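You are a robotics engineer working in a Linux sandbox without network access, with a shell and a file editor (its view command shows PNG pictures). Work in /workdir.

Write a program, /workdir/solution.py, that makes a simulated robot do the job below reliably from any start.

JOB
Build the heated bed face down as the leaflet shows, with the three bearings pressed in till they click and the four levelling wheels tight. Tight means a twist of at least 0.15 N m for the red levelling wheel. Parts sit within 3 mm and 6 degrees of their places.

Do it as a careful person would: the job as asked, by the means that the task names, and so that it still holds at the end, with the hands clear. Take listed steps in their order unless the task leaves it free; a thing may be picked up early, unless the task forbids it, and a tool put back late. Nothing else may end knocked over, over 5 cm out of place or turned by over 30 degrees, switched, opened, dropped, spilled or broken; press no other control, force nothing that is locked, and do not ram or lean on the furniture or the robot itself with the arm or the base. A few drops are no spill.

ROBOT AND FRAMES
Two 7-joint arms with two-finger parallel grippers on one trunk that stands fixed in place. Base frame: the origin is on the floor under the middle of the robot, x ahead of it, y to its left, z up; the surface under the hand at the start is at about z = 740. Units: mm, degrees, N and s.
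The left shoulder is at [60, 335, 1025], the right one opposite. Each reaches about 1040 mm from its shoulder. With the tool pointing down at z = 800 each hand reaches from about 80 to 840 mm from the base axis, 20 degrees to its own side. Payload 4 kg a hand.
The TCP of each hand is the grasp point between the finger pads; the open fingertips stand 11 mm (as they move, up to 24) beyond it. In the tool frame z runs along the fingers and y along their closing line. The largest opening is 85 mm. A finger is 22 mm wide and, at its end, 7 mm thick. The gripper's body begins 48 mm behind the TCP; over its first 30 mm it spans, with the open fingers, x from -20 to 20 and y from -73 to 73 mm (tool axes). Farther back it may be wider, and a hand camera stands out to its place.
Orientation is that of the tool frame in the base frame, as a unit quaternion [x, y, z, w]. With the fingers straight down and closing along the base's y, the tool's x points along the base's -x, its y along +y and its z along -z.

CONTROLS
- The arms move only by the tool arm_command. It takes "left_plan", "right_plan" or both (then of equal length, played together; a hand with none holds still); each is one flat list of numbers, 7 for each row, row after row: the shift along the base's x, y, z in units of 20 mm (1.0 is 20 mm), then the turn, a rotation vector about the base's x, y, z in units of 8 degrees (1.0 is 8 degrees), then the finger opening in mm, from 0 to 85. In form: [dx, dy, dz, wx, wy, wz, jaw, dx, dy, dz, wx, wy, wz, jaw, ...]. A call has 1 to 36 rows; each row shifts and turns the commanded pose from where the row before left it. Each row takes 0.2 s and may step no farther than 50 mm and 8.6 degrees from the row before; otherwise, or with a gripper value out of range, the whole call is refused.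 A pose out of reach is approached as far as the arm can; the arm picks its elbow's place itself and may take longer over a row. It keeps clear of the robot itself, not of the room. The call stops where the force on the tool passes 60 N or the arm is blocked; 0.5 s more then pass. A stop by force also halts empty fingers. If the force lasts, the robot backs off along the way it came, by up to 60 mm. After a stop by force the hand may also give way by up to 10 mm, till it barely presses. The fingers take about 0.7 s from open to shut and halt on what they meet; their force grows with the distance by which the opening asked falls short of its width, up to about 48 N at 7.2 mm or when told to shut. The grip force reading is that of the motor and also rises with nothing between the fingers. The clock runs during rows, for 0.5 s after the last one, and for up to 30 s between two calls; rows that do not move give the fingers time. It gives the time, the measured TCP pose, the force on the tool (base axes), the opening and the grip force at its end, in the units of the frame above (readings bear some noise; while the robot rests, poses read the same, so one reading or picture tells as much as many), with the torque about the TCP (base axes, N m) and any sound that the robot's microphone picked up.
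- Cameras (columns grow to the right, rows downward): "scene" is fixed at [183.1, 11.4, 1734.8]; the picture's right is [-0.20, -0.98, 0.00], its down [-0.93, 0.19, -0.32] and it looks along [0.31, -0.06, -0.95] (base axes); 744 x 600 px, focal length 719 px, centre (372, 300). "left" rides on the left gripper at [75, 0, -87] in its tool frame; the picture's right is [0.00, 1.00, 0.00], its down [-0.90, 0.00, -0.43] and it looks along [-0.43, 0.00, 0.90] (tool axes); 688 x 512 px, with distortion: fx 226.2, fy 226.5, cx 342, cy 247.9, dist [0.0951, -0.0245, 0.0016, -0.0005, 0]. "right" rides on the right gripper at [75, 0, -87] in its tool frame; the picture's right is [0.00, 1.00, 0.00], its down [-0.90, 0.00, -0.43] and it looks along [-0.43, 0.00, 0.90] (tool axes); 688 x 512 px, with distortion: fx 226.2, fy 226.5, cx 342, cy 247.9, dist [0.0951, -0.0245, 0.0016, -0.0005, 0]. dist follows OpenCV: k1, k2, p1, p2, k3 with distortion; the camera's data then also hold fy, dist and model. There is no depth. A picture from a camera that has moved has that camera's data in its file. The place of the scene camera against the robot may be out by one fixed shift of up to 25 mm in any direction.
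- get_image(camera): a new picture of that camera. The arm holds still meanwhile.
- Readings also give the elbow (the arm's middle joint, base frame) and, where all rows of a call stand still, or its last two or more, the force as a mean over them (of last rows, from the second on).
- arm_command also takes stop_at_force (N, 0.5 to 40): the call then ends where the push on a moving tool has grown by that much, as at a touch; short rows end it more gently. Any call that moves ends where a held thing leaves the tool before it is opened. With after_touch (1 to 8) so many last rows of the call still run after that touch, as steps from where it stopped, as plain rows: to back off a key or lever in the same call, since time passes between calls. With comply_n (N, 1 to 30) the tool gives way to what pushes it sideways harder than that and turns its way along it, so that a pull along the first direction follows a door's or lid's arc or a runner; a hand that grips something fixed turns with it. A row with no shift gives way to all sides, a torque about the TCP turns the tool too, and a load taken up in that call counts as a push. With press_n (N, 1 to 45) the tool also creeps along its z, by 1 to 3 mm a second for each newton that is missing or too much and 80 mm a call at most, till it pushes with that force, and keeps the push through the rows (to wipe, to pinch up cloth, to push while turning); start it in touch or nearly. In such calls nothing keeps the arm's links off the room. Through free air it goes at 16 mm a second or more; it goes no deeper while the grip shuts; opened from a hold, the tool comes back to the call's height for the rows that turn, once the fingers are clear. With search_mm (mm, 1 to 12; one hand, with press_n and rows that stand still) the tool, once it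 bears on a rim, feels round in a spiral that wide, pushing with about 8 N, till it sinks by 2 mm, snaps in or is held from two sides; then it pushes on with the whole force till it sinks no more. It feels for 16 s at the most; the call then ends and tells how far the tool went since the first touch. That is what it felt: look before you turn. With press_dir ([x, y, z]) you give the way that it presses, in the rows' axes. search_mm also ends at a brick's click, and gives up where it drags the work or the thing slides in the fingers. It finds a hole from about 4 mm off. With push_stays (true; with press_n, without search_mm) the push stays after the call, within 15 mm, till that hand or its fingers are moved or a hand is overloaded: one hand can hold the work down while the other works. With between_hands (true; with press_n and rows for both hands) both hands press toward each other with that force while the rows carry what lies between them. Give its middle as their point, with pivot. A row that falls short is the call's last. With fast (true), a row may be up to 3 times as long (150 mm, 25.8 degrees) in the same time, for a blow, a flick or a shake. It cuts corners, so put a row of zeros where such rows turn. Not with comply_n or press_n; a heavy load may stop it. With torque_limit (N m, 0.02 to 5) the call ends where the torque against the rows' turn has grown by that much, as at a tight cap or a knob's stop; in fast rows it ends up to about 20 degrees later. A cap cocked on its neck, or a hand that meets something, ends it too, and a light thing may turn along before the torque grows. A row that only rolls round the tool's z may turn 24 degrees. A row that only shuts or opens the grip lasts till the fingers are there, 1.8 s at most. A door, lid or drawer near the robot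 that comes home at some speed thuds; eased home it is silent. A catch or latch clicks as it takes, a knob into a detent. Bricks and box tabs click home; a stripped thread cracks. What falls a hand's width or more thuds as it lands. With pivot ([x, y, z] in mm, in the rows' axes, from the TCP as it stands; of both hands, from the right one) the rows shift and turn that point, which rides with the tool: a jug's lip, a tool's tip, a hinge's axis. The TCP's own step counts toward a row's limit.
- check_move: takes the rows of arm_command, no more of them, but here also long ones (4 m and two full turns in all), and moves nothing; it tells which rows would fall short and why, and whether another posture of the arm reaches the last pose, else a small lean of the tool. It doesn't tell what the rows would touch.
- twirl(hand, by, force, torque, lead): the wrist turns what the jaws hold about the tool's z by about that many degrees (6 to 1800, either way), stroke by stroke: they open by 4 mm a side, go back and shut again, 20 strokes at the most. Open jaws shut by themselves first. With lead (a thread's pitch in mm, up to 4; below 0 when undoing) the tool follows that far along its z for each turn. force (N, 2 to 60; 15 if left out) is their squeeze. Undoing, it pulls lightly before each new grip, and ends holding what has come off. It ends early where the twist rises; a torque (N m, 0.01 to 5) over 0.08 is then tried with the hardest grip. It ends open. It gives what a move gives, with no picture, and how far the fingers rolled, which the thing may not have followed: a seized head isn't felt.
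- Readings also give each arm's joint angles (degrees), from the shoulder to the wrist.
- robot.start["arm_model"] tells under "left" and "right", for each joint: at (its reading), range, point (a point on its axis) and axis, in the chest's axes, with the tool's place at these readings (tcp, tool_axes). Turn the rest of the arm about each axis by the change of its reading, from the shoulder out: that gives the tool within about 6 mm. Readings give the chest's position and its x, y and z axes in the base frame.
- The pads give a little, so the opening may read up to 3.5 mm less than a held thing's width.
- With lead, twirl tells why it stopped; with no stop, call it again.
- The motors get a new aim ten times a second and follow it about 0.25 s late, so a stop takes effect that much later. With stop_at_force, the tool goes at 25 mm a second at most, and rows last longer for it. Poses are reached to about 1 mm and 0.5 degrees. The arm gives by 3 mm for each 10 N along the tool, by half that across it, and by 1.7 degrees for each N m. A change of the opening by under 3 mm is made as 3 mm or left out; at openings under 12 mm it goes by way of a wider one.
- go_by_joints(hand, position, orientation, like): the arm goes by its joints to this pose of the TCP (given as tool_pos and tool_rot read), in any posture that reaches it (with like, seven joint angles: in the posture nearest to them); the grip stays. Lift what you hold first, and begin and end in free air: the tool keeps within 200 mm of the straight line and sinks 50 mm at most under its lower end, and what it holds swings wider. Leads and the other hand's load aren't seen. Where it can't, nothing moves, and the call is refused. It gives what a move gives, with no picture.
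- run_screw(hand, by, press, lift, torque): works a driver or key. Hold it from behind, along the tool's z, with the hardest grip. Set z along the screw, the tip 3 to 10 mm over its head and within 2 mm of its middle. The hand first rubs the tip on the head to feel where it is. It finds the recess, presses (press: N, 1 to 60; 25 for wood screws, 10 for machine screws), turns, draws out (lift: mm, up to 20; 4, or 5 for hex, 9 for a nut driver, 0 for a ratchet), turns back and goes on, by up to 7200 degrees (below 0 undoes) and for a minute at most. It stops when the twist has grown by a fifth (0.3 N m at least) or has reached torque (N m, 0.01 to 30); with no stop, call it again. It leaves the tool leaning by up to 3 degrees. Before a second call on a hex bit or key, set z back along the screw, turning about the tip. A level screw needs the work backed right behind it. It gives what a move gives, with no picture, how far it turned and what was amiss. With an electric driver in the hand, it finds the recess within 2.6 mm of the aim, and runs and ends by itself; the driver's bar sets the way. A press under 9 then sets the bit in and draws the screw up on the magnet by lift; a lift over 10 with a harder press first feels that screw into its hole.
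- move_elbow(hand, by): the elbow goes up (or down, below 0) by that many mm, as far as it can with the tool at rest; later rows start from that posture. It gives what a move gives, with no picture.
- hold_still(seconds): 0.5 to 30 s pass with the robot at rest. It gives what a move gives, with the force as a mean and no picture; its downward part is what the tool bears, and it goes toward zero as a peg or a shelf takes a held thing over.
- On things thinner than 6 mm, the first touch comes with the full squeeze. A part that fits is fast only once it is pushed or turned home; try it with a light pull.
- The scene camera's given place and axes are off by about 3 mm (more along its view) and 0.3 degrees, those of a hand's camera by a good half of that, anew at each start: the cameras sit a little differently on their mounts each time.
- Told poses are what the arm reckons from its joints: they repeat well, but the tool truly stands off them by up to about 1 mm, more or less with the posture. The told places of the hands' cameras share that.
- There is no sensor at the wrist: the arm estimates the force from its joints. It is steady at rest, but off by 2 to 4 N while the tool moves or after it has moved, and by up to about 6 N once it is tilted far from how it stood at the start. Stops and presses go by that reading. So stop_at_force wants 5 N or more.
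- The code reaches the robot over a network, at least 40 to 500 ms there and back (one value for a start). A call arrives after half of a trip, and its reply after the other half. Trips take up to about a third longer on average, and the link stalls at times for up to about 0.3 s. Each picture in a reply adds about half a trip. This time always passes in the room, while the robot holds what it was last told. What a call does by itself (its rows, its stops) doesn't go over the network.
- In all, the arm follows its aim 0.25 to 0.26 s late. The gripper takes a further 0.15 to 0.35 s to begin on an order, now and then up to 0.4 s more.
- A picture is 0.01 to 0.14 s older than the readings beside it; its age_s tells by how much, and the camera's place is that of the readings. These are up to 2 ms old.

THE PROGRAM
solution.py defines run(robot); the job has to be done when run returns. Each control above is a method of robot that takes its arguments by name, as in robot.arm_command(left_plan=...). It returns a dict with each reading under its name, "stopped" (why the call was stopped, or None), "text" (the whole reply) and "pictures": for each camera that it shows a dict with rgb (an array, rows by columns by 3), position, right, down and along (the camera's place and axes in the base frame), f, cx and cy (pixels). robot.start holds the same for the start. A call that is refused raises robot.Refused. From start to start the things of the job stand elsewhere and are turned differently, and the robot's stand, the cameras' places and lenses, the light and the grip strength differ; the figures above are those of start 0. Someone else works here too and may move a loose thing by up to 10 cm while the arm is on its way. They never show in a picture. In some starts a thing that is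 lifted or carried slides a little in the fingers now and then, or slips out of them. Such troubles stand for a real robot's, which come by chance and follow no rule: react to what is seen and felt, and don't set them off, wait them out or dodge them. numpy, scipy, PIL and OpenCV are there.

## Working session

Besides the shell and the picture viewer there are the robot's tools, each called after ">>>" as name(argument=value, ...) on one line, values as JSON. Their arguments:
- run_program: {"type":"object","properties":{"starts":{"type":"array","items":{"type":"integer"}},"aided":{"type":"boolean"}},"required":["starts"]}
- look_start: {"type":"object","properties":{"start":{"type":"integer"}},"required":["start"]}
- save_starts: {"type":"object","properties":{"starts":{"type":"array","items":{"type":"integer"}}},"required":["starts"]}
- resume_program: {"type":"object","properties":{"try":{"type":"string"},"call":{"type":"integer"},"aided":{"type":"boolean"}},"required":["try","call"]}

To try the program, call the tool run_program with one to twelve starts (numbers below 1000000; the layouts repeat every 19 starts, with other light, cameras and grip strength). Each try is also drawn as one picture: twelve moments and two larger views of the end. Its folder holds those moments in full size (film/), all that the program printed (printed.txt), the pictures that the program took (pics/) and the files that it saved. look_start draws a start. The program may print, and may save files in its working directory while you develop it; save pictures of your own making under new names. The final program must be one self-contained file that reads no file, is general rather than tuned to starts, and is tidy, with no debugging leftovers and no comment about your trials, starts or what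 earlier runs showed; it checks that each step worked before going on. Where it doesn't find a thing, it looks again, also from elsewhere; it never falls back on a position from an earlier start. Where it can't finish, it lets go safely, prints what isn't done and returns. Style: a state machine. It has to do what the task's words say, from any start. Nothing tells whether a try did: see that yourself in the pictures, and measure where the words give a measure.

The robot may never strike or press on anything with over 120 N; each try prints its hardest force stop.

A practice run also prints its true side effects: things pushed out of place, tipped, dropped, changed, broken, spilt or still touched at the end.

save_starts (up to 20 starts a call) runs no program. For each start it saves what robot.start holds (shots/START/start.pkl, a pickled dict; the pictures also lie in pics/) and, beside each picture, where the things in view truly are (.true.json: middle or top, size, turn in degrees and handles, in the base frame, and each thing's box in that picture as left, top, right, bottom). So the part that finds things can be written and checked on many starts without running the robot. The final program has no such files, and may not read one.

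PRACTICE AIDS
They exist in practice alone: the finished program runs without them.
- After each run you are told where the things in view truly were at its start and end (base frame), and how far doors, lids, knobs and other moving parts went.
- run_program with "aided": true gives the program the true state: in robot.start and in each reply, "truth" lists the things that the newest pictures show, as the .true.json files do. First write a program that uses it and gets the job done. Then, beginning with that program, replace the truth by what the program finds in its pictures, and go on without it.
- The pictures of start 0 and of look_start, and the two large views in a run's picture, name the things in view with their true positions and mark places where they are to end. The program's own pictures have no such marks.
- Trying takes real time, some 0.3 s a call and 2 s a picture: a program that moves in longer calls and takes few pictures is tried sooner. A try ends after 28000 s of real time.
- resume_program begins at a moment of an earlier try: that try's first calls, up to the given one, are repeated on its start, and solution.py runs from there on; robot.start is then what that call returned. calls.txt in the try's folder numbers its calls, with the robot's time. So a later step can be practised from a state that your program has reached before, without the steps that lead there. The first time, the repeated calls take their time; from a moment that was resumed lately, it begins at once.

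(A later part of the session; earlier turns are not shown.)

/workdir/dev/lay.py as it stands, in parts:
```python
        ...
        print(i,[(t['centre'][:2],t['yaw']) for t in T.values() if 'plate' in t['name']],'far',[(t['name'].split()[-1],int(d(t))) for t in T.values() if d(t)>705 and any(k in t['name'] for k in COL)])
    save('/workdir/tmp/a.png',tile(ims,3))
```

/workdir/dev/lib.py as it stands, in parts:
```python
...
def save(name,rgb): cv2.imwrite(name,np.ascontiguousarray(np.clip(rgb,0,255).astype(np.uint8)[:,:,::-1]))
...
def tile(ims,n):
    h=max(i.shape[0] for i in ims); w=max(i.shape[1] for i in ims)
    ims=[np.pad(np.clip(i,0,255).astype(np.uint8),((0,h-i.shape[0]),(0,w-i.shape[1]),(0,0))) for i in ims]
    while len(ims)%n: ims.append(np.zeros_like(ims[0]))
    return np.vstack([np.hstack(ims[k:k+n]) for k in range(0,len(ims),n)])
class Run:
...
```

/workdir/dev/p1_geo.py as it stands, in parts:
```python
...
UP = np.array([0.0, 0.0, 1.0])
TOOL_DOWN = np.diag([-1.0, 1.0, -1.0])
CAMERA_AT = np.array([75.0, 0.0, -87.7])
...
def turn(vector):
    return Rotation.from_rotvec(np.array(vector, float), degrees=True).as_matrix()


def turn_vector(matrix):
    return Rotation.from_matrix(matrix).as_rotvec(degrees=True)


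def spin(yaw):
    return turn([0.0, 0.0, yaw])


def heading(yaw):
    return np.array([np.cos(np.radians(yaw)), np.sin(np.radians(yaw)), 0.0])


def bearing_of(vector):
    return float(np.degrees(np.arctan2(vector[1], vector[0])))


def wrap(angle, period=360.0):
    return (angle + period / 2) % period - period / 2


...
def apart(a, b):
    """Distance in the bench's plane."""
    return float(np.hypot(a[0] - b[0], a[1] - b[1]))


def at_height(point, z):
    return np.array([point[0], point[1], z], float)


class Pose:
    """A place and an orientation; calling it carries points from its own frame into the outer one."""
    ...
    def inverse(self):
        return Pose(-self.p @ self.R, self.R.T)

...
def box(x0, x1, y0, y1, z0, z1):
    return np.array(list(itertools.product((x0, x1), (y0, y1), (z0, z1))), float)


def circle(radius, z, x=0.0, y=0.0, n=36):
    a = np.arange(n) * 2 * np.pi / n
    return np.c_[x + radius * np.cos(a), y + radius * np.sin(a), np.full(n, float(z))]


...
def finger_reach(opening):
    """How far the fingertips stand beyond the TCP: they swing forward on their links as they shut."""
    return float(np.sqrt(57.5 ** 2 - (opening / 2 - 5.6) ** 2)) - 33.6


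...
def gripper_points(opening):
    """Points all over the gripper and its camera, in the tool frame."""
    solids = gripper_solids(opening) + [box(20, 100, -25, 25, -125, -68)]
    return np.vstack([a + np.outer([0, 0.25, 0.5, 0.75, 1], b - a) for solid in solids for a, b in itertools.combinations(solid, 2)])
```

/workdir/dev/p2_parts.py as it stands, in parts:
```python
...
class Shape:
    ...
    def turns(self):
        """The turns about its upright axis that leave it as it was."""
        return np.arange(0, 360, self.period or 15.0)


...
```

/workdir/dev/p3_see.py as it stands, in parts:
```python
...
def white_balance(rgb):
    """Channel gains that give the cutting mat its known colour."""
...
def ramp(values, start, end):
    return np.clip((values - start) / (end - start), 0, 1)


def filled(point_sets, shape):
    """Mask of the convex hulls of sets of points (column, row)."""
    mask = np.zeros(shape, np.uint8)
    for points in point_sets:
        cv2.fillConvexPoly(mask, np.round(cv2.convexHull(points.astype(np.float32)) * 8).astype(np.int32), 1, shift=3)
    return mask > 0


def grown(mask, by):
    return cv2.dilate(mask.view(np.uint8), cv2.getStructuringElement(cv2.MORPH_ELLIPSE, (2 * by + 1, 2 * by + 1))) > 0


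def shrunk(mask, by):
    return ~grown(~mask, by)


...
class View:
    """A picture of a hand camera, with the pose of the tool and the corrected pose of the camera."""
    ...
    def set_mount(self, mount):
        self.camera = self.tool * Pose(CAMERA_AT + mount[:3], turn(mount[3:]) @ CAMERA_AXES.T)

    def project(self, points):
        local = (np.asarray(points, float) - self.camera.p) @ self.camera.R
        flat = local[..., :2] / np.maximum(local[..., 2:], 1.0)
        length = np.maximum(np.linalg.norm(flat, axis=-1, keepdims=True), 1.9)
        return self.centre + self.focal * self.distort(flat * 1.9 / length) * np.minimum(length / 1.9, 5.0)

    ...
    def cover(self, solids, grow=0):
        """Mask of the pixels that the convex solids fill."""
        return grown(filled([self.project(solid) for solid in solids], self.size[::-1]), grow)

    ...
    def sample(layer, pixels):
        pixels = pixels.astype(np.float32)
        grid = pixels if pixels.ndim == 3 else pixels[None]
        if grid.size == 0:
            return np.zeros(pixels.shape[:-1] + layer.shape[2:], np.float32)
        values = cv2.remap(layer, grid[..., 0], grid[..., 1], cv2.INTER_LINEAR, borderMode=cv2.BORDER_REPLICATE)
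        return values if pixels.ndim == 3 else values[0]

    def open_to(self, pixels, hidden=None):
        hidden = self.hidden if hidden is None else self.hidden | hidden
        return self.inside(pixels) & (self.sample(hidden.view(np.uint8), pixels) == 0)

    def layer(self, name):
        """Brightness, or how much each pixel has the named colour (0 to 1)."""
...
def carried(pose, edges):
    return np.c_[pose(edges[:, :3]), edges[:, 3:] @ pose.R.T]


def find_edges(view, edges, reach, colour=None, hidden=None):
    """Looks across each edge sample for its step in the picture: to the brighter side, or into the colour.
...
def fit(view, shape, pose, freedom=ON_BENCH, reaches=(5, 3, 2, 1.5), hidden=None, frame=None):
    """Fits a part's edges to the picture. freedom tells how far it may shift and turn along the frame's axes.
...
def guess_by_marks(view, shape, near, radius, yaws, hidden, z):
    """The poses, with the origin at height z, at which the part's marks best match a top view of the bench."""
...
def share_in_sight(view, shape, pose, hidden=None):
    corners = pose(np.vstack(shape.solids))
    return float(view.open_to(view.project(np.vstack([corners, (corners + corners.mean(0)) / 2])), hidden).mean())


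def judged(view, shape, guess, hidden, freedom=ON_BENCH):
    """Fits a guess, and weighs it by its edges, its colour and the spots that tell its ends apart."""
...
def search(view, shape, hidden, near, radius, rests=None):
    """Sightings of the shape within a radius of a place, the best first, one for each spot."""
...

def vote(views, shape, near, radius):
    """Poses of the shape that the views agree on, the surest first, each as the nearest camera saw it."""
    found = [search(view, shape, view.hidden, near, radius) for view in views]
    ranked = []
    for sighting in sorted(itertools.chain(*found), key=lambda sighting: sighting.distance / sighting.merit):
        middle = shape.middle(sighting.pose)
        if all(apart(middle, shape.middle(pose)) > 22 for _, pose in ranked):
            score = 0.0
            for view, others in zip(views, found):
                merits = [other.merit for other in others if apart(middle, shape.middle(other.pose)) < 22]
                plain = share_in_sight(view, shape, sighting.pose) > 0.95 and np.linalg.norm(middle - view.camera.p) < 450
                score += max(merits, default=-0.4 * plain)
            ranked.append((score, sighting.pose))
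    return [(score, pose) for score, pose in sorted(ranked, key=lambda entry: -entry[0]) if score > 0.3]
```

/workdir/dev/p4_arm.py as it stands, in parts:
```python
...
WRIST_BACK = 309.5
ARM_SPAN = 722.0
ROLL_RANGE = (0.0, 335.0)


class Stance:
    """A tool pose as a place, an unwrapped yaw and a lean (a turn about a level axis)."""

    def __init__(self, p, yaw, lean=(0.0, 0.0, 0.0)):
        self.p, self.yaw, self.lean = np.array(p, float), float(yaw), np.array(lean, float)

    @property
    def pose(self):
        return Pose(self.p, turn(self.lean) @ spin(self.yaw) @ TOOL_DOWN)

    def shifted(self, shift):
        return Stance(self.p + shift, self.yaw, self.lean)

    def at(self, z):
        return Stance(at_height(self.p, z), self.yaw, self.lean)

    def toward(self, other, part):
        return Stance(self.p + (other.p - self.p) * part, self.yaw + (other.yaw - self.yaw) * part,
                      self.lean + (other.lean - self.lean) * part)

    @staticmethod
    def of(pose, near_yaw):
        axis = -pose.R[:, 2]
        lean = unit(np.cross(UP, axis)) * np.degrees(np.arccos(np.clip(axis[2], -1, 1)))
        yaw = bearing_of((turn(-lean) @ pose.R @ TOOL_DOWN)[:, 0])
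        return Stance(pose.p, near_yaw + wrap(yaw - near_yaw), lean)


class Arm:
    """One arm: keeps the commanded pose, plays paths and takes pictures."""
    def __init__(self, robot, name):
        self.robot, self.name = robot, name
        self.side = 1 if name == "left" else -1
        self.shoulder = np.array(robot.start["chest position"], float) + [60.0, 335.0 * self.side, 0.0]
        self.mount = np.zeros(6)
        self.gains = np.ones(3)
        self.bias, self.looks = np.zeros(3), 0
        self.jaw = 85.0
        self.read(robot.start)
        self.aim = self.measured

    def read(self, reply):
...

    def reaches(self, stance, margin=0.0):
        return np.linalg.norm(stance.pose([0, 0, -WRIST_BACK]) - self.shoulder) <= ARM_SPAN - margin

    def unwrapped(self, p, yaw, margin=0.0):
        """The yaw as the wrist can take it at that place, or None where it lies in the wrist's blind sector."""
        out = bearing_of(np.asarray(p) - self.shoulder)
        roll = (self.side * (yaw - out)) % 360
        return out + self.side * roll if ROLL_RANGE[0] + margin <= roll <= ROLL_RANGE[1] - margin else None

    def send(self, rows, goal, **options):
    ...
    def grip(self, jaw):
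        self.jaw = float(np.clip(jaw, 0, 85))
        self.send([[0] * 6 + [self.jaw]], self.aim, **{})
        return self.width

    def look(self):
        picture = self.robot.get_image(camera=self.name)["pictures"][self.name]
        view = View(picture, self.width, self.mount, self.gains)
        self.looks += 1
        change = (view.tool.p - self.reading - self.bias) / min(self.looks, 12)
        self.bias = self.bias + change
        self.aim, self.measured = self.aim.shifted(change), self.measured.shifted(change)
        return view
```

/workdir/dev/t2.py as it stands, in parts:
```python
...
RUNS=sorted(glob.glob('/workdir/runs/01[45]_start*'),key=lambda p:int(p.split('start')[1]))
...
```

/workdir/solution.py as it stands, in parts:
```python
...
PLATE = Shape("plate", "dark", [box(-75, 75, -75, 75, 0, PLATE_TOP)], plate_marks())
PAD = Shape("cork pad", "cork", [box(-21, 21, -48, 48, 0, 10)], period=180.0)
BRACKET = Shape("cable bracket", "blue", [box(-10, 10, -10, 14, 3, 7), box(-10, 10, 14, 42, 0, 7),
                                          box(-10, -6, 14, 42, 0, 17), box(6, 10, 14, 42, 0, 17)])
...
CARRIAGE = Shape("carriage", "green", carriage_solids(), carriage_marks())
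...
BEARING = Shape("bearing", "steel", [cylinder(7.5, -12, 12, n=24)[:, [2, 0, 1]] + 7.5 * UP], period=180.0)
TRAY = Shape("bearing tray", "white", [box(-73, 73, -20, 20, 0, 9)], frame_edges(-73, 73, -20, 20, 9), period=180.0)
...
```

```bash
cd /workdir/dev; python3 - <<'E'
s=open('p3_see.py').read()
s+='''

def calibrate(views, plate):
    """Finds how the camera sits on its mount from several pictures of the bare plate; gives that and the plate's pose."""
    def plate_in(x, k):
        return Pose(plate.p + [x[6], x[7], 0] + x[10 + 3 * k:13 + 3 * k], spin(x[8]) @ plate.R)

    def misses(x, finds):
        errors = [x / spreads]
        for k, (view, (_, found, pixels, normals)) in enumerate(zip(views, finds)):
            view.set_mount(x[:6])
            offsets = view.project(plate_in(x, k)(PLATE.marks[found, :3])) - pixels[found]
            miss = (offsets * normals[found]).sum(1) + x[9]
            errors.append(miss / np.sqrt(1 + np.abs(miss) / 0.4) / 0.6)
        return np.concatenate(errors)

    spreads = np.r_[[1.7] * 3, [0.4] * 3, 10, 10, 10, 0.4, [0.25] * 3 * len(views)]
    x = np.zeros(len(spreads))
    for reach in (7, 4, 2.5, 1.5):
        for view in views:
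            view.set_mount(x[:6])
        finds = [find_edges(view, carried(plate_in(x, k), PLATE.marks), reach) for k, view in enumerate(views)]
        x = least_squares(misses, x, args=(finds,), x_scale=spreads, diff_step=None, max_nfev=12).x
    support = sum(found.sum() for _, found, _, _ in finds) / max(sum(seen.sum() for seen, _, _, _ in finds), 1)
    return x[:6], Pose(plate.p + [x[6], x[7], 0], spin(x[8]) @ plate.R), support
'''
s=s.replace(", diff_step=None","")
open('p3_see.py','w').write(s)

s=open('p4_arm.py').read()
s=s.replace('''        self.gains = np.ones(3)
''','''        self.gains = None
        self.load, self.parked = None, False
''')
s=s.replace('''    def reaches(self, stance, margin=0.0):
        return np.linalg.norm(stance.pose([0, 0, -WRIST_BACK]) - self.shoulder) <= ARM_SPAN - margin
''','''    @property
    def pose(self):
        return self.measured.pose

    def spare_reach(self, p, lean=(0.0, 0.0, 0.0)):
        """How much farther the arm could stretch with the tool over that place, high enough to travel."""
        return ARM_SPAN - np.linalg.norm(at_height(p, max(p[2], CRUISE)) + turn(lean) @ UP * WRIST_BACK - self.shoulder)
''')
s=s.replace('''    def unwrapped(self, p, yaw, margin=0.0):
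        """The yaw as the wrist can take it at that place, or None where it lies in the wrist's blind sector."""
        out = bearing_of(np.asarray(p) - self.shoulder)
        roll = (self.side * (yaw - out)) % 360
        return out + self.side * roll if ROLL_RANGE[0] + margin <= roll <= ROLL_RANGE[1] - margin else None
''','''    def yaw_range(self, p):
        """The least and the greatest yaw that the wrist can take at that place."""
        out = bearing_of(np.asarray(p) - self.shoulder)
        return sorted(out + self.side * roll for roll in ROLL_RANGE)

    def stance_for(self, pose):
        """The tool pose as a stance whose yaw is as near to the wrist's range as whole turns can bring it."""
        return Stance.of(pose, np.mean(self.yaw_range(pose.p)))

    def can_take(self, stance):
        low, high = self.yaw_range(stance.p)
        return self.spare_reach(stance.p, stance.lean) > 5 and low + 5 <= stance.yaw <= high - 5
''')
s=s.replace('ROLL_RANGE = (0.0, 335.0)\n','ROLL_RANGE = (0.0, 335.0)\nCRUISE = BENCH + 82.0\n')
s=s.replace("self.aim, **{})","self.aim)")
s=s.replace('''        view = View(picture, self.width, self.mount, self.gains)
''','''        if self.gains is None:
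            self.gains = white_balance(picture["rgb"])
        view = View(picture, self.width, self.mount, self.gains)
''')
open('p4_arm.py','w').write(s)
E
cat > p5_bench.py <<'E'


# ---------------------------------------------------------------- what lies where

CELL = 2.0
CHART_CORNER = np.array([180.0, -660.0])
CHART_SHAPE = (660, 420)
HUB = np.array([540.0, 0.0, BENCH])
HUB_RADIUS = 170.0


class Setback(Exception):
    """A step did not work out; it may be tried again after another look."""


def cells_of(points):
    return (np.asarray(points)[..., :2] - CHART_CORNER) / CELL


def cell_index(points):
    cells = np.clip(np.round(cells_of(points)).astype(int), 0, np.array(CHART_SHAPE[::-1]) - 1)
    return cells[..., 1], cells[..., 0]


def footprints(solids):
    return filled([cells_of(solid) for solid in solids], CHART_SHAPE)


def distance_from(mask):
    return cv2.distanceTransform((~mask).view(np.uint8), cv2.DIST_L2, 3) * CELL


def outline_of(points):
    return cv2.convexHull(np.asarray(points)[:, :2].astype(np.float32))


class Relief:
    """For each place and height over the bench: how far it is, sideways, from anything that stands as high."""

    def __init__(self, solids):
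        heights = np.zeros(CHART_SHAPE)
        for solid in sorted(solids, key=lambda solid: solid[:, 2].max()):
            heights[footprints([solid])] = solid[:, 2].max() - BENCH
        self.gaps = np.stack([np.minimum(distance_from(heights > level), 100) for level in np.arange(0, 64, 2.0)])

    def clearance(self, points):
        levels = np.clip((points[:, 2] - BENCH - 0.5) // 2, 0, len(self.gaps) - 1).astype(int)
        return float(self.gaps[(levels, *cell_index(points))].min())


class Thing:
    """One part. Its place is in the frame of its base (a hand, the plate, the tray), or else in the robot's."""

    def __init__(self, shape, place, base=None):
        self.shape, self.place, self.base = shape, place, base
        self.seen_in = None

    @property
    def pose(self):
        return self.base.pose * self.place if self.base else self.place

    def bodies(self):
        return [self.pose(body) for body in self.shape.bodies]

    def rest_on(self, base, pose):
        self.base, self.place = base, base.pose.inverse() * pose if base else pose


def plate_zone(pose, margin):
    """The room that the plate and its bracket take up."""
    edge = 75 + margin
    return [pose(box(-edge, edge, -edge, edge, 0, 0)), pose(box(-82 - margin, -42 + margin, 70, 100 + margin, 0, 0))]


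class Bench:
    """What is known about the things on the bench."""

    def __init__(self):
        self.plate, self.things, self.fitted = None, [], {}
        self.mat = np.zeros(CHART_SHAPE, bool)
        self.off_mat = np.zeros(CHART_SHAPE, np.float32)

    def loose(self, shape=None):
        return [thing for thing in self.things
                if shape in (None, thing.shape) and thing not in self.fitted.values() and not isinstance(thing.base, Arm)]

    def open_seats(self, seats):
        return [seat for seat in seats if seat not in self.fitted]

    def relief(self, without=None):
        things = [thing for thing in self.things + [self.plate] if thing is not without and not isinstance(thing.base, Arm)]
        return Relief([body for thing in things for body in thing.bodies()])

    def masked(self, view, things):
        """The pixels that these things, and whatever the hands hold, fill in the picture."""
        things = list(things) + [thing for thing in self.things if isinstance(thing.base, Arm)]
        return view.cover([body for thing in things for body in thing.bodies()], 2)

    def built(self):
        return [self.plate, *self.fitted.values()]

    def chart_mat(self, views):
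        """Marks where the pictures show the cutting mat: nothing tall stands there."""
        grid = np.stack(np.meshgrid(np.arange(CHART_SHAPE[1]), np.arange(CHART_SHAPE[0])), -1) * CELL + CHART_CORNER
        grid = np.dstack([grid, np.full(CHART_SHAPE, BENCH)])
        for view in views:
            pixels = view.project(grid)
            near = np.linalg.norm(grid - view.camera.p, axis=2) < 480
            self.mat |= (view.sample(view.layer("mat"), pixels) > 0.5) & view.open_to(pixels) & near
        under = grown(footprints([body for thing in self.things + [self.plate] for body in thing.bodies()]), 6)
        self.mat = grown(shrunk(self.mat | under, 3), 3)
        self.off_mat = distance_from(grown(shrunk(self.mat, 35), 35))

    def take_stock(self, views):
        """Finds the plate and all loose parts in the pictures; gives the names of what is missing."""
        if self.fitted:
            missing = [] if any(self.see_plate(view) for view in views) else [PLATE.name]
        else:
            poses = vote(views, PLATE, HUB + [80, 0, 0], 320, [view.hidden for view in views])
            if not poses:
                return [PLATE.name]
            missing, self.plate = [], Thing(PLATE, poses[0])
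        masks = [self.masked(view, self.built()) for view in views]
        for shape in LOOSE_SHAPES:
            things = self.loose(shape)
            wanted = shape.count - sum(thing.shape is shape and thing not in things for thing in self.things)
            poses = vote(views, shape, HUB + [80, 0, 0], 480, masks)[:wanted] if wanted else []
            missing += [shape.name] * (wanted - len(poses))
            for pose in poses:
                if things:
                    thing = min(things, key=lambda thing: apart(thing.pose.p, pose.p))
                    things.remove(thing)
                    thing.rest_on(None, like(pose, thing.pose, shape))
                else:
                    self.things.append(Thing(shape, pose))
                    if shape is TRAY:
                        self.things += [Thing(BEARING, pocket, self.things[-1]) for pocket in TRAY_POCKETS]
        self.chart_mat(views)
        return missing

    def observe(self, view):
        """Brings the loose things near the camera up to date; one may have been moved since it was last seen."""
        hidden = self.masked(view, self.built())
        strays = []
        for thing in self.loose():
            if thing.base is None and apart(thing.pose.p, view.camera.p) < 240:
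                sighting = judged(view, thing.shape, thing.pose, hidden)
                if sighting.merit > 0.45:
                    thing.place, thing.seen_in = sighting.pose, view
                else:
                    strays.append(thing)
        for thing in strays:
            others = [other for other in self.loose(thing.shape) if other is not thing]
            for sighting in search(view, thing.shape, hidden, thing.pose.p, 130):
                if sighting.merit > 0.45 and all(apart(sighting.pose.p, other.pose.p) > 14 for other in others):
                    dbg('  stray', thing.shape.name, thing.pose.p, '->', sighting.pose.p, sighting.merit)
                    thing.place, thing.seen_in = like(sighting.pose, thing.pose, thing.shape), view
                    break

    def see_plate(self, view, hidden=None):
        """Follows the plate from where it last lay; gives its pose as this picture shows it, or None."""
        before = self.plate.pose
        hidden = view.hidden if hidden is None else hidden
        for wide in (False, True):
            yaws = before.yaw + np.arange(-60, 61, 3.0)
            for guess in guess_by_marks(view, PLATE, before.p, 130, yaws, hidden | self.masked(view, []), BENCH) if wide else [before]:
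                self.plate.place = guess
                for reaches in ((6, 4, 2.5), (2.5, 1.5)):
                    mask = hidden | self.masked(view, self.fitted.values())
                    sighting = fit(view, PLATE, self.plate.pose, (6, 6, 1.0, 0.05, 0.05, 5), reaches, mask)
                    self.plate.place = Pose(at_height(sighting.pose.p, BENCH), spin(sighting.pose.yaw))
                dbg('  plate', sighting.pose.p, 'moved', sighting.pose.p - before.p, 'yaw %.2f %.2f' % (sighting.pose.yaw, sighting.pose.yaw - before.yaw), 'sup %.2f' % sighting.support, sighting.count, sighting.spread[[0, 1, 2, 5]])
                if sighting.support > 0.65 and sighting.count > 40 and sighting.spread[:2].max() < 0.6:
                    return sighting.pose
        self.plate.place = before
        return None


def like(pose, earlier, shape):
    """Of the poses that look the same, the one turned least from an earlier one."""
    return min((pose * Pose([0, 0, 0], spin(angle)) for angle in shape.turns()), key=lambda p: abs(wrap(p.yaw - earlier.yaw)))
E
python3 - <<'E'
s=open('/workdir/dev/p3_see.py').read()
s=s.replace('def vote(views, shape, near, radius):','def vote(views, shape, near, radius, masks):').replace('found = [search(view, shape, view.hidden, near, radius) for view in views]','found = [search(view, shape, mask, near, radius) for view, mask in zip(views, masks)]')
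s=s.replace('for view, others in zip(views, found):','for view, mask, others in zip(views, masks, found):').replace('share_in_sight(view, shape, sighting.pose) > 0.95','share_in_sight(view, shape, sighting.pose, mask) > 0.95')
s=s.replace('return [(score, pose) for score, pose in sorted(ranked','return [pose for score, pose in sorted(ranked')
open('/workdir/dev/p3_see.py','w').write(s)
E
cat > p6_plan.py <<'E'


# ---------------------------------------------------------------- choosing grasps and places

class Grasp:
    """A way to take a part: the tool's yaw against the part's, a lean about the fingers' closing line, a slide
    along the part, and a skew that the closing fingers take out by turning the part."""

    def __init__(self, shape, yaw, lean=0.0, along=0.0, skew=0.0):
        self.shape, self.yaw, self.lean, self.along, self.skew = shape, yaw, lean, along, skew
        self.opening = 85.0 if skew else shape.grip.opening
        self.awkwardness = abs(lean) / 8 + abs(along) / 15 + abs(skew) / 6

    def stance(self, arm, pose):
        yaw = (pose.yaw if self.shape.period else 0.0) + self.yaw + self.skew
        lean = turn(self.lean * heading(yaw + 90))
        tip = pose(self.shape.grip.tip + [0, self.along, 0])
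        tip[2] = max(tip[2], pose.p[2] + 2 + 11 * abs(np.sin(np.radians(self.lean))))
        return arm.stance_for(Pose(tip + lean @ UP * finger_reach(self.shape.grip.width), lean @ spin(yaw) @ TOOL_DOWN))


def all_grasps(shape, leaning):
    leans = (0, 10, -10, 17, -17, 24, -24, 30, -30, 36, -36) if leaning else (0,)
    slides = (0, 15, -15, 30, -30) if leaning and shape is PAD else (0,)
    skews = (0, 15, -15, 28, -28, 40, -40) if leaning and shape is PAD else (0,)
    return [Grasp(shape, *way) for way in itertools.product(shape.grip.turns, leans, slides, skews)]


def stance_cost(bench, relief, arm, stance, opening):
    """How ill a stance suits: near other things, off the mat, or at the end of the arm's reach."""
    if not arm.can_take(stance):
        return np.inf
    points = stance.pose(gripper_points(round(opening)))
    clearance = relief.clearance(points)
    return (6 * ramp(clearance, 4, 0) + ramp(clearance, 14, 0) + bench.off_mat[cell_index(points)].max() / 50
            + 1.5 * ramp(arm.spare_reach(stance.p, stance.lean), 35, 5))


def ranked_grasps(bench, arm, thing, leaning=False):
    """The grasps by which this arm can take the thing, with their costs, the best first."""
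    relief = bench.relief(without=thing)
    ranked = []
    for grasp in all_grasps(thing.shape, leaning):
        stance = grasp.stance(arm, thing.pose)
        cost = stance_cost(bench, relief, arm, stance, grasp.opening) + grasp.awkwardness
        behind = thing.shape is BRACKET and grasp.yaw < 0
        ranked.append((cost + abs(stance.yaw - arm.aim.yaw) / 600 + 1.5 * behind, grasp))
    return sorted((entry for entry in ranked if entry[0] < np.inf), key=lambda entry: entry[0])


def landing(arm, held, target, angle):
    """The stance that brings a held part to the target, turned by the angle about its own upright axis."""
    return arm.stance_for(target * Pose([0, 0, 0], spin(angle)) * held.inverse())


def best_landing(bench, relief, arm, shape, held, seat):
    """The cost and angle of the best landing on a seat; the camera should see as much of the plate as it can."""
    options = []
    for angle in shape.turns():
        stance = landing(arm, held, bench.plate.pose * seat.place, angle)
        cost = stance_cost(bench, relief, arm, stance, shape.grip.width + 8)
        options.append((cost + apart(stance.pose(CAMERA_AT), bench.plate.pose.p) / 60, angle))
    return min(options)


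def best_delivery(bench, arms, seats):
    """The cheapest way to take a loose part straight to one of the seats: (arm, thing, grasp, seat), or None."""
    relief, options = bench.relief(), []
    for arm in arms:
        for thing in bench.loose():
            fitting = [seat for seat in seats if seat.shape is thing.shape]
            for cost, grasp in ranked_grasps(bench, arm, thing)[:2 if thing.shape.period else 1] if fitting else []:
                held = grasp.stance(arm, thing.pose).pose.inverse() * thing.pose
                for seat in fitting:
                    shared = all(other.spare_reach(bench.plate.pose(seat.place.p)) > 10 for other in arms)
                    total = cost + best_landing(bench, relief, arm, thing.shape, held, seat)[0] + arm.parked + 2 * shared
                    options.append((total, (arm, thing, grasp, seat)))
    cost, delivery = min(options, key=lambda option: option[0], default=(np.inf, None))
    return delivery if cost < np.inf else None


def free_spot(bench, arms, arm, keep_free):
    """The stance at which the arm can set its load down on free mat, in reach of a hand that can fit it."""
    thing = arm.load
    taken = footprints([body for other in bench.things + [bench.plate] if other is not thing for body in other.bodies()])
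    room = distance_from(taken | footprints(keep_free) | ~bench.mat)
    seats = [bench.plate.pose(seat.place.p) for seat in bench.open_seats(SEATS) if seat.shape is thing.shape]
    served = {other: sum(other.spare_reach(seat) > 10 for seat in seats) / max(len(seats), 1) for other in arms}
    options = []
    for offset in itertools.product(np.arange(-200, 201, 10.0), np.arange(-300, 301, 10.0), [0.0]):
        spot = HUB + offset
        margin = room[cell_index(spot)] - thing.shape.radius
        if margin > 4 and arm.spare_reach(spot) > 25:
            use = max(served[other] for other in arms if other.spare_reach(spot) > 25)
            options.append((5 * ramp(margin, 30, 4) + 4 * (1 - use) + apart(spot, thing.pose.p) / 150, offset))
    level = turn(turn_vector(thing.pose.R) * [0, 0, 1]) if thing.pose.tilt < 1 else spin(thing.pose.yaw)
    for _, offset in sorted(options)[:40]:
        for angle in (0, 20, -20, 40, -40, 60, -60):
            stance = landing(arm, thing.place, Pose(HUB + offset, level), angle)
            if arm.can_take(stance) and abs(stance.yaw - arm.aim.yaw) < 90:
                return stance
    raise Setback("there is no free spot on the mat")


def in_the_way(bench, goal):
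    """The loose things that the plate would meet on its way to the goal, or lie too close to there."""
    sweep = np.vstack([plate_zone(pose, 7)[0] for pose in (bench.plate.pose, goal)])
    zones = [outline_of(zone) for zone in [sweep] + plate_zone(goal, 14)]
    outlines = {thing: outline_of(np.vstack(thing.bodies())) for thing in bench.loose() if thing.base is None}
    return [thing for thing, shape in outlines.items() if any(cv2.intersectConvexConvex(shape, zone)[0] > 1 for zone in zones)]


def workplace(bench, arms):
    """Where the plate is best worked on: all its seats in reach, and few parts to be moved or handed over."""
    plate, options = bench.plate.pose, []
    takers = {thing: [arm for arm in arms if arm.spare_reach(thing.pose.p) > 10]
              or [max(arms, key=lambda arm: arm.spare_reach(thing.pose.p))] for thing in bench.loose() if thing.shape is not TRAY}
    spots = [plate.p] + [HUB + offset for offset in itertools.product(np.arange(-70, 101, 10.0), np.arange(-120, 141, 10.0), [0.0])]
    for spot in spots:
        goal = Pose(spot, plate.R)
        spare = {seat: {arm: arm.spare_reach(goal(seat.place(seat.shape.grip.tip))) for arm in arms} for seat in SEATS}
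        if min(max(reach.values()) for reach in spare.values()) < 25:
            continue
        cost = apart(spot, plate.p) / 200 + 0.5 * (spot is not spots[0])
        for thing, hands in takers.items():
            strain = np.mean([ramp(max(spare[seat][arm] for arm in hands), 30, 12) for seat in SEATS if seat.shape is thing.shape])
            cost += strain * {BEARING: 4, CARRIAGE: 4}.get(thing.shape, 1)
        cost += sum({TRAY: 50, CARRIAGE: 4}.get(thing.shape, 1) for thing in in_the_way(bench, goal))
        options.append((cost, goal))
    return min(options, key=lambda option: option[0])[1]
E
cat > t4.py <<'E'
from t2 import *
def dbg(*a): pass
import lib; lib.dbg=dbg
class Fake:
    def __init__(s,start): s.start=start
def px(p,s=0.6): p=np.atleast_2d(p); return np.round(np.c_[(550-p[:,1])*s,(920-p[:,0])*s]).astype(np.int32)
ims=[]
for p in RUNS:
    r=Run(p); V=[r.view(i) for i in r.pics]; t0=time.time()
    arms=[Arm(Fake(r.L[0][2]),h) for h in ('left','right')]
    b=Bench(); miss=b.take_stock(V); t1=time.time(); g=workplace(b,arms); t2=time.time(); w=in_the_way(b,g)
    far=[]
    for t in b.loose():
        if t.shape.grip and (t in w or max(a.spare_reach(t.pose.p) for a in arms)<8):
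            R=sorted([e for a in arms for e in ranked_grasps(b,a,t,True)],key=lambda e:e[0]); c,G=R[0]
            far.append('%s%s c%.1f l%d a%d s%d'%(t.shape.name.split()[-1],'*' if t in w else '',c,G.lean,G.along,G.skew))
    print(p[-2:],miss,b.plate.pose.p[:2].round(),'->',g.p[:2],far,'%.0f %.0f %.0f'%(t1-t0,t2-t1,time.time()-t2),flush=True)
    im=np.full((372,660,3),245,np.uint8)
    Y,X=np.mgrid[:372,:660]; P=np.stack([920-Y/.6,550-X/.6],-1); im[b.mat[cell_index(P)]]=(200,235,210); im[b.off_mat[cell_index(P)]==0]=(170,220,190)
    for t in b.things+[b.plate]:
        for q in t.bodies(): cv2.fillConvexPoly(im,cv2.convexHull(px(q)),(220,0,0) if t in w else (90,90,90))
    for z in plate_zone(g,0): cv2.polylines(im,[cv2.convexHull(px(z))],True,(0,0,255),2)
    for sy in (335,-335): cv2.circle(im,tuple(px([60,sy])[0].tolist()),int(705*.6),(180,180,255),1)
    cv2.putText(im,p[-2:],(5,25),0,0.9,(0,0,0),2); ims.append(im[:,60:600])
save('/workdir/tmp/a.png',tile(ims,4))
E
python3 t4.py
```

```text
19 [] [633.  18.] -> [570.  30.] ['pad c5.1 l17 a0 s0'] 8 0 0
20 [] [677. -24.] -> [580.  20.] [] 8 1 0
21 [] [642. -72.] -> [570. -70.] ['pad c3.1 l10 a0 s0', 'spacer c2.2 l-17 a0 s0', 'wheel* c0.0 l0 a0 s0', 'wheel* c0.1 l0 a0 s0'] 8 0 1
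22 [] [658.  79.] -> [600.  50.] ['spacer c1.3 l-10 a0 s0'] 7 0 0
23 [] [584. -95.] -> [584.45 -95.01] [] 7 0 0
24 [] [706. -28.] -> [600. -80.] ['pad c10.2 l24 a0 s-28', 'spacer* c0.2 l0 a0 s0', 'spacer* c0.1 l0 a0 s0', 'spacer* c0.0 l0 a0 s0', 'spacer c4.4 l-30 a0 s0'] 7 0 2
25 [] [569.  32.] -> [568.76  31.72] ['spacer c3.0 l-17 a0 s0'] 6 0 0
26 [] [595.  44.] -> [594.97  43.68] ['pad c1.7 l-10 a0 s0', 'pad c4.2 l10 a0 s0', 'bracket c6.4 l24 a0 s0'] 7 1 1
27 [] [608. 150.] -> [570. 110.] ['spacer c1.4 l-10 a0 s0'] 7 0 0
28 [] [650.  70.] -> [600.  50.] ['pad c5.7 l17 a0 s0', 'pad c4.1 l17 a0 s0', 'spacer* c0.0 l0 a0 s0', 'spacer c3.0 l-24 a0 s0'] 8 0 2
29 [] [640.  71.] -> [590.  60.] ['pad c5.5 l36 a0 s0', 'wheel c3.0 l-10 a0 s0', 'wheel* c0.1 l0 a0 s0'] 9 1 1
30 [] [591.  20.] -> [590.67  19.91] ['wheel c4.5 l-17 a0 s0'] 7 0 0
31 [] [623. 203.] -> [540. 110.] ['pad c2.6 l10 a0 s0'] 7 0 0
32 [] [650.  46.] -> [530.  30.] ['spacer* c0.0 l0 a0 s0', 'wheel c2.8 l-17 a0 s0'] 7 0 1
33 [] [626.  -2.] -> [560. -10.] ['pad c3.3 l17 a0 s0', 'pad c3.9 l-17 a0 s0', 'wheel* c0.1 l0 a0 s0'] 8 0 1
34 [] [664. 109.] -> [580.  70.] ['wheel* c0.0 l0 a0 s0'] 6 0 0
35 [] [621.  -5.] -> [550.   0.] ['pad* c0.3 l0 a0 s0', 'spacer c2.3 l-17 a0 s0'] 7 0 1
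36 [] [579.  26.] -> [540.  20.] ['wheel c2.2 l-17 a0 s0'] 7 1 0
37 [] [676.  43.] -> [590.  50.] ['pad c3.6 l17 a0 s0', 'wheel* c0.0 l0 a0 s0'] 7 0 1/workdir/dev/p5_bench.py:30: RuntimeWarning: overflow encountered in multiply
  return cv2.distanceTransform((~mask).view(np.uint8), cv2.DIST_L2, 3) * CELL
```

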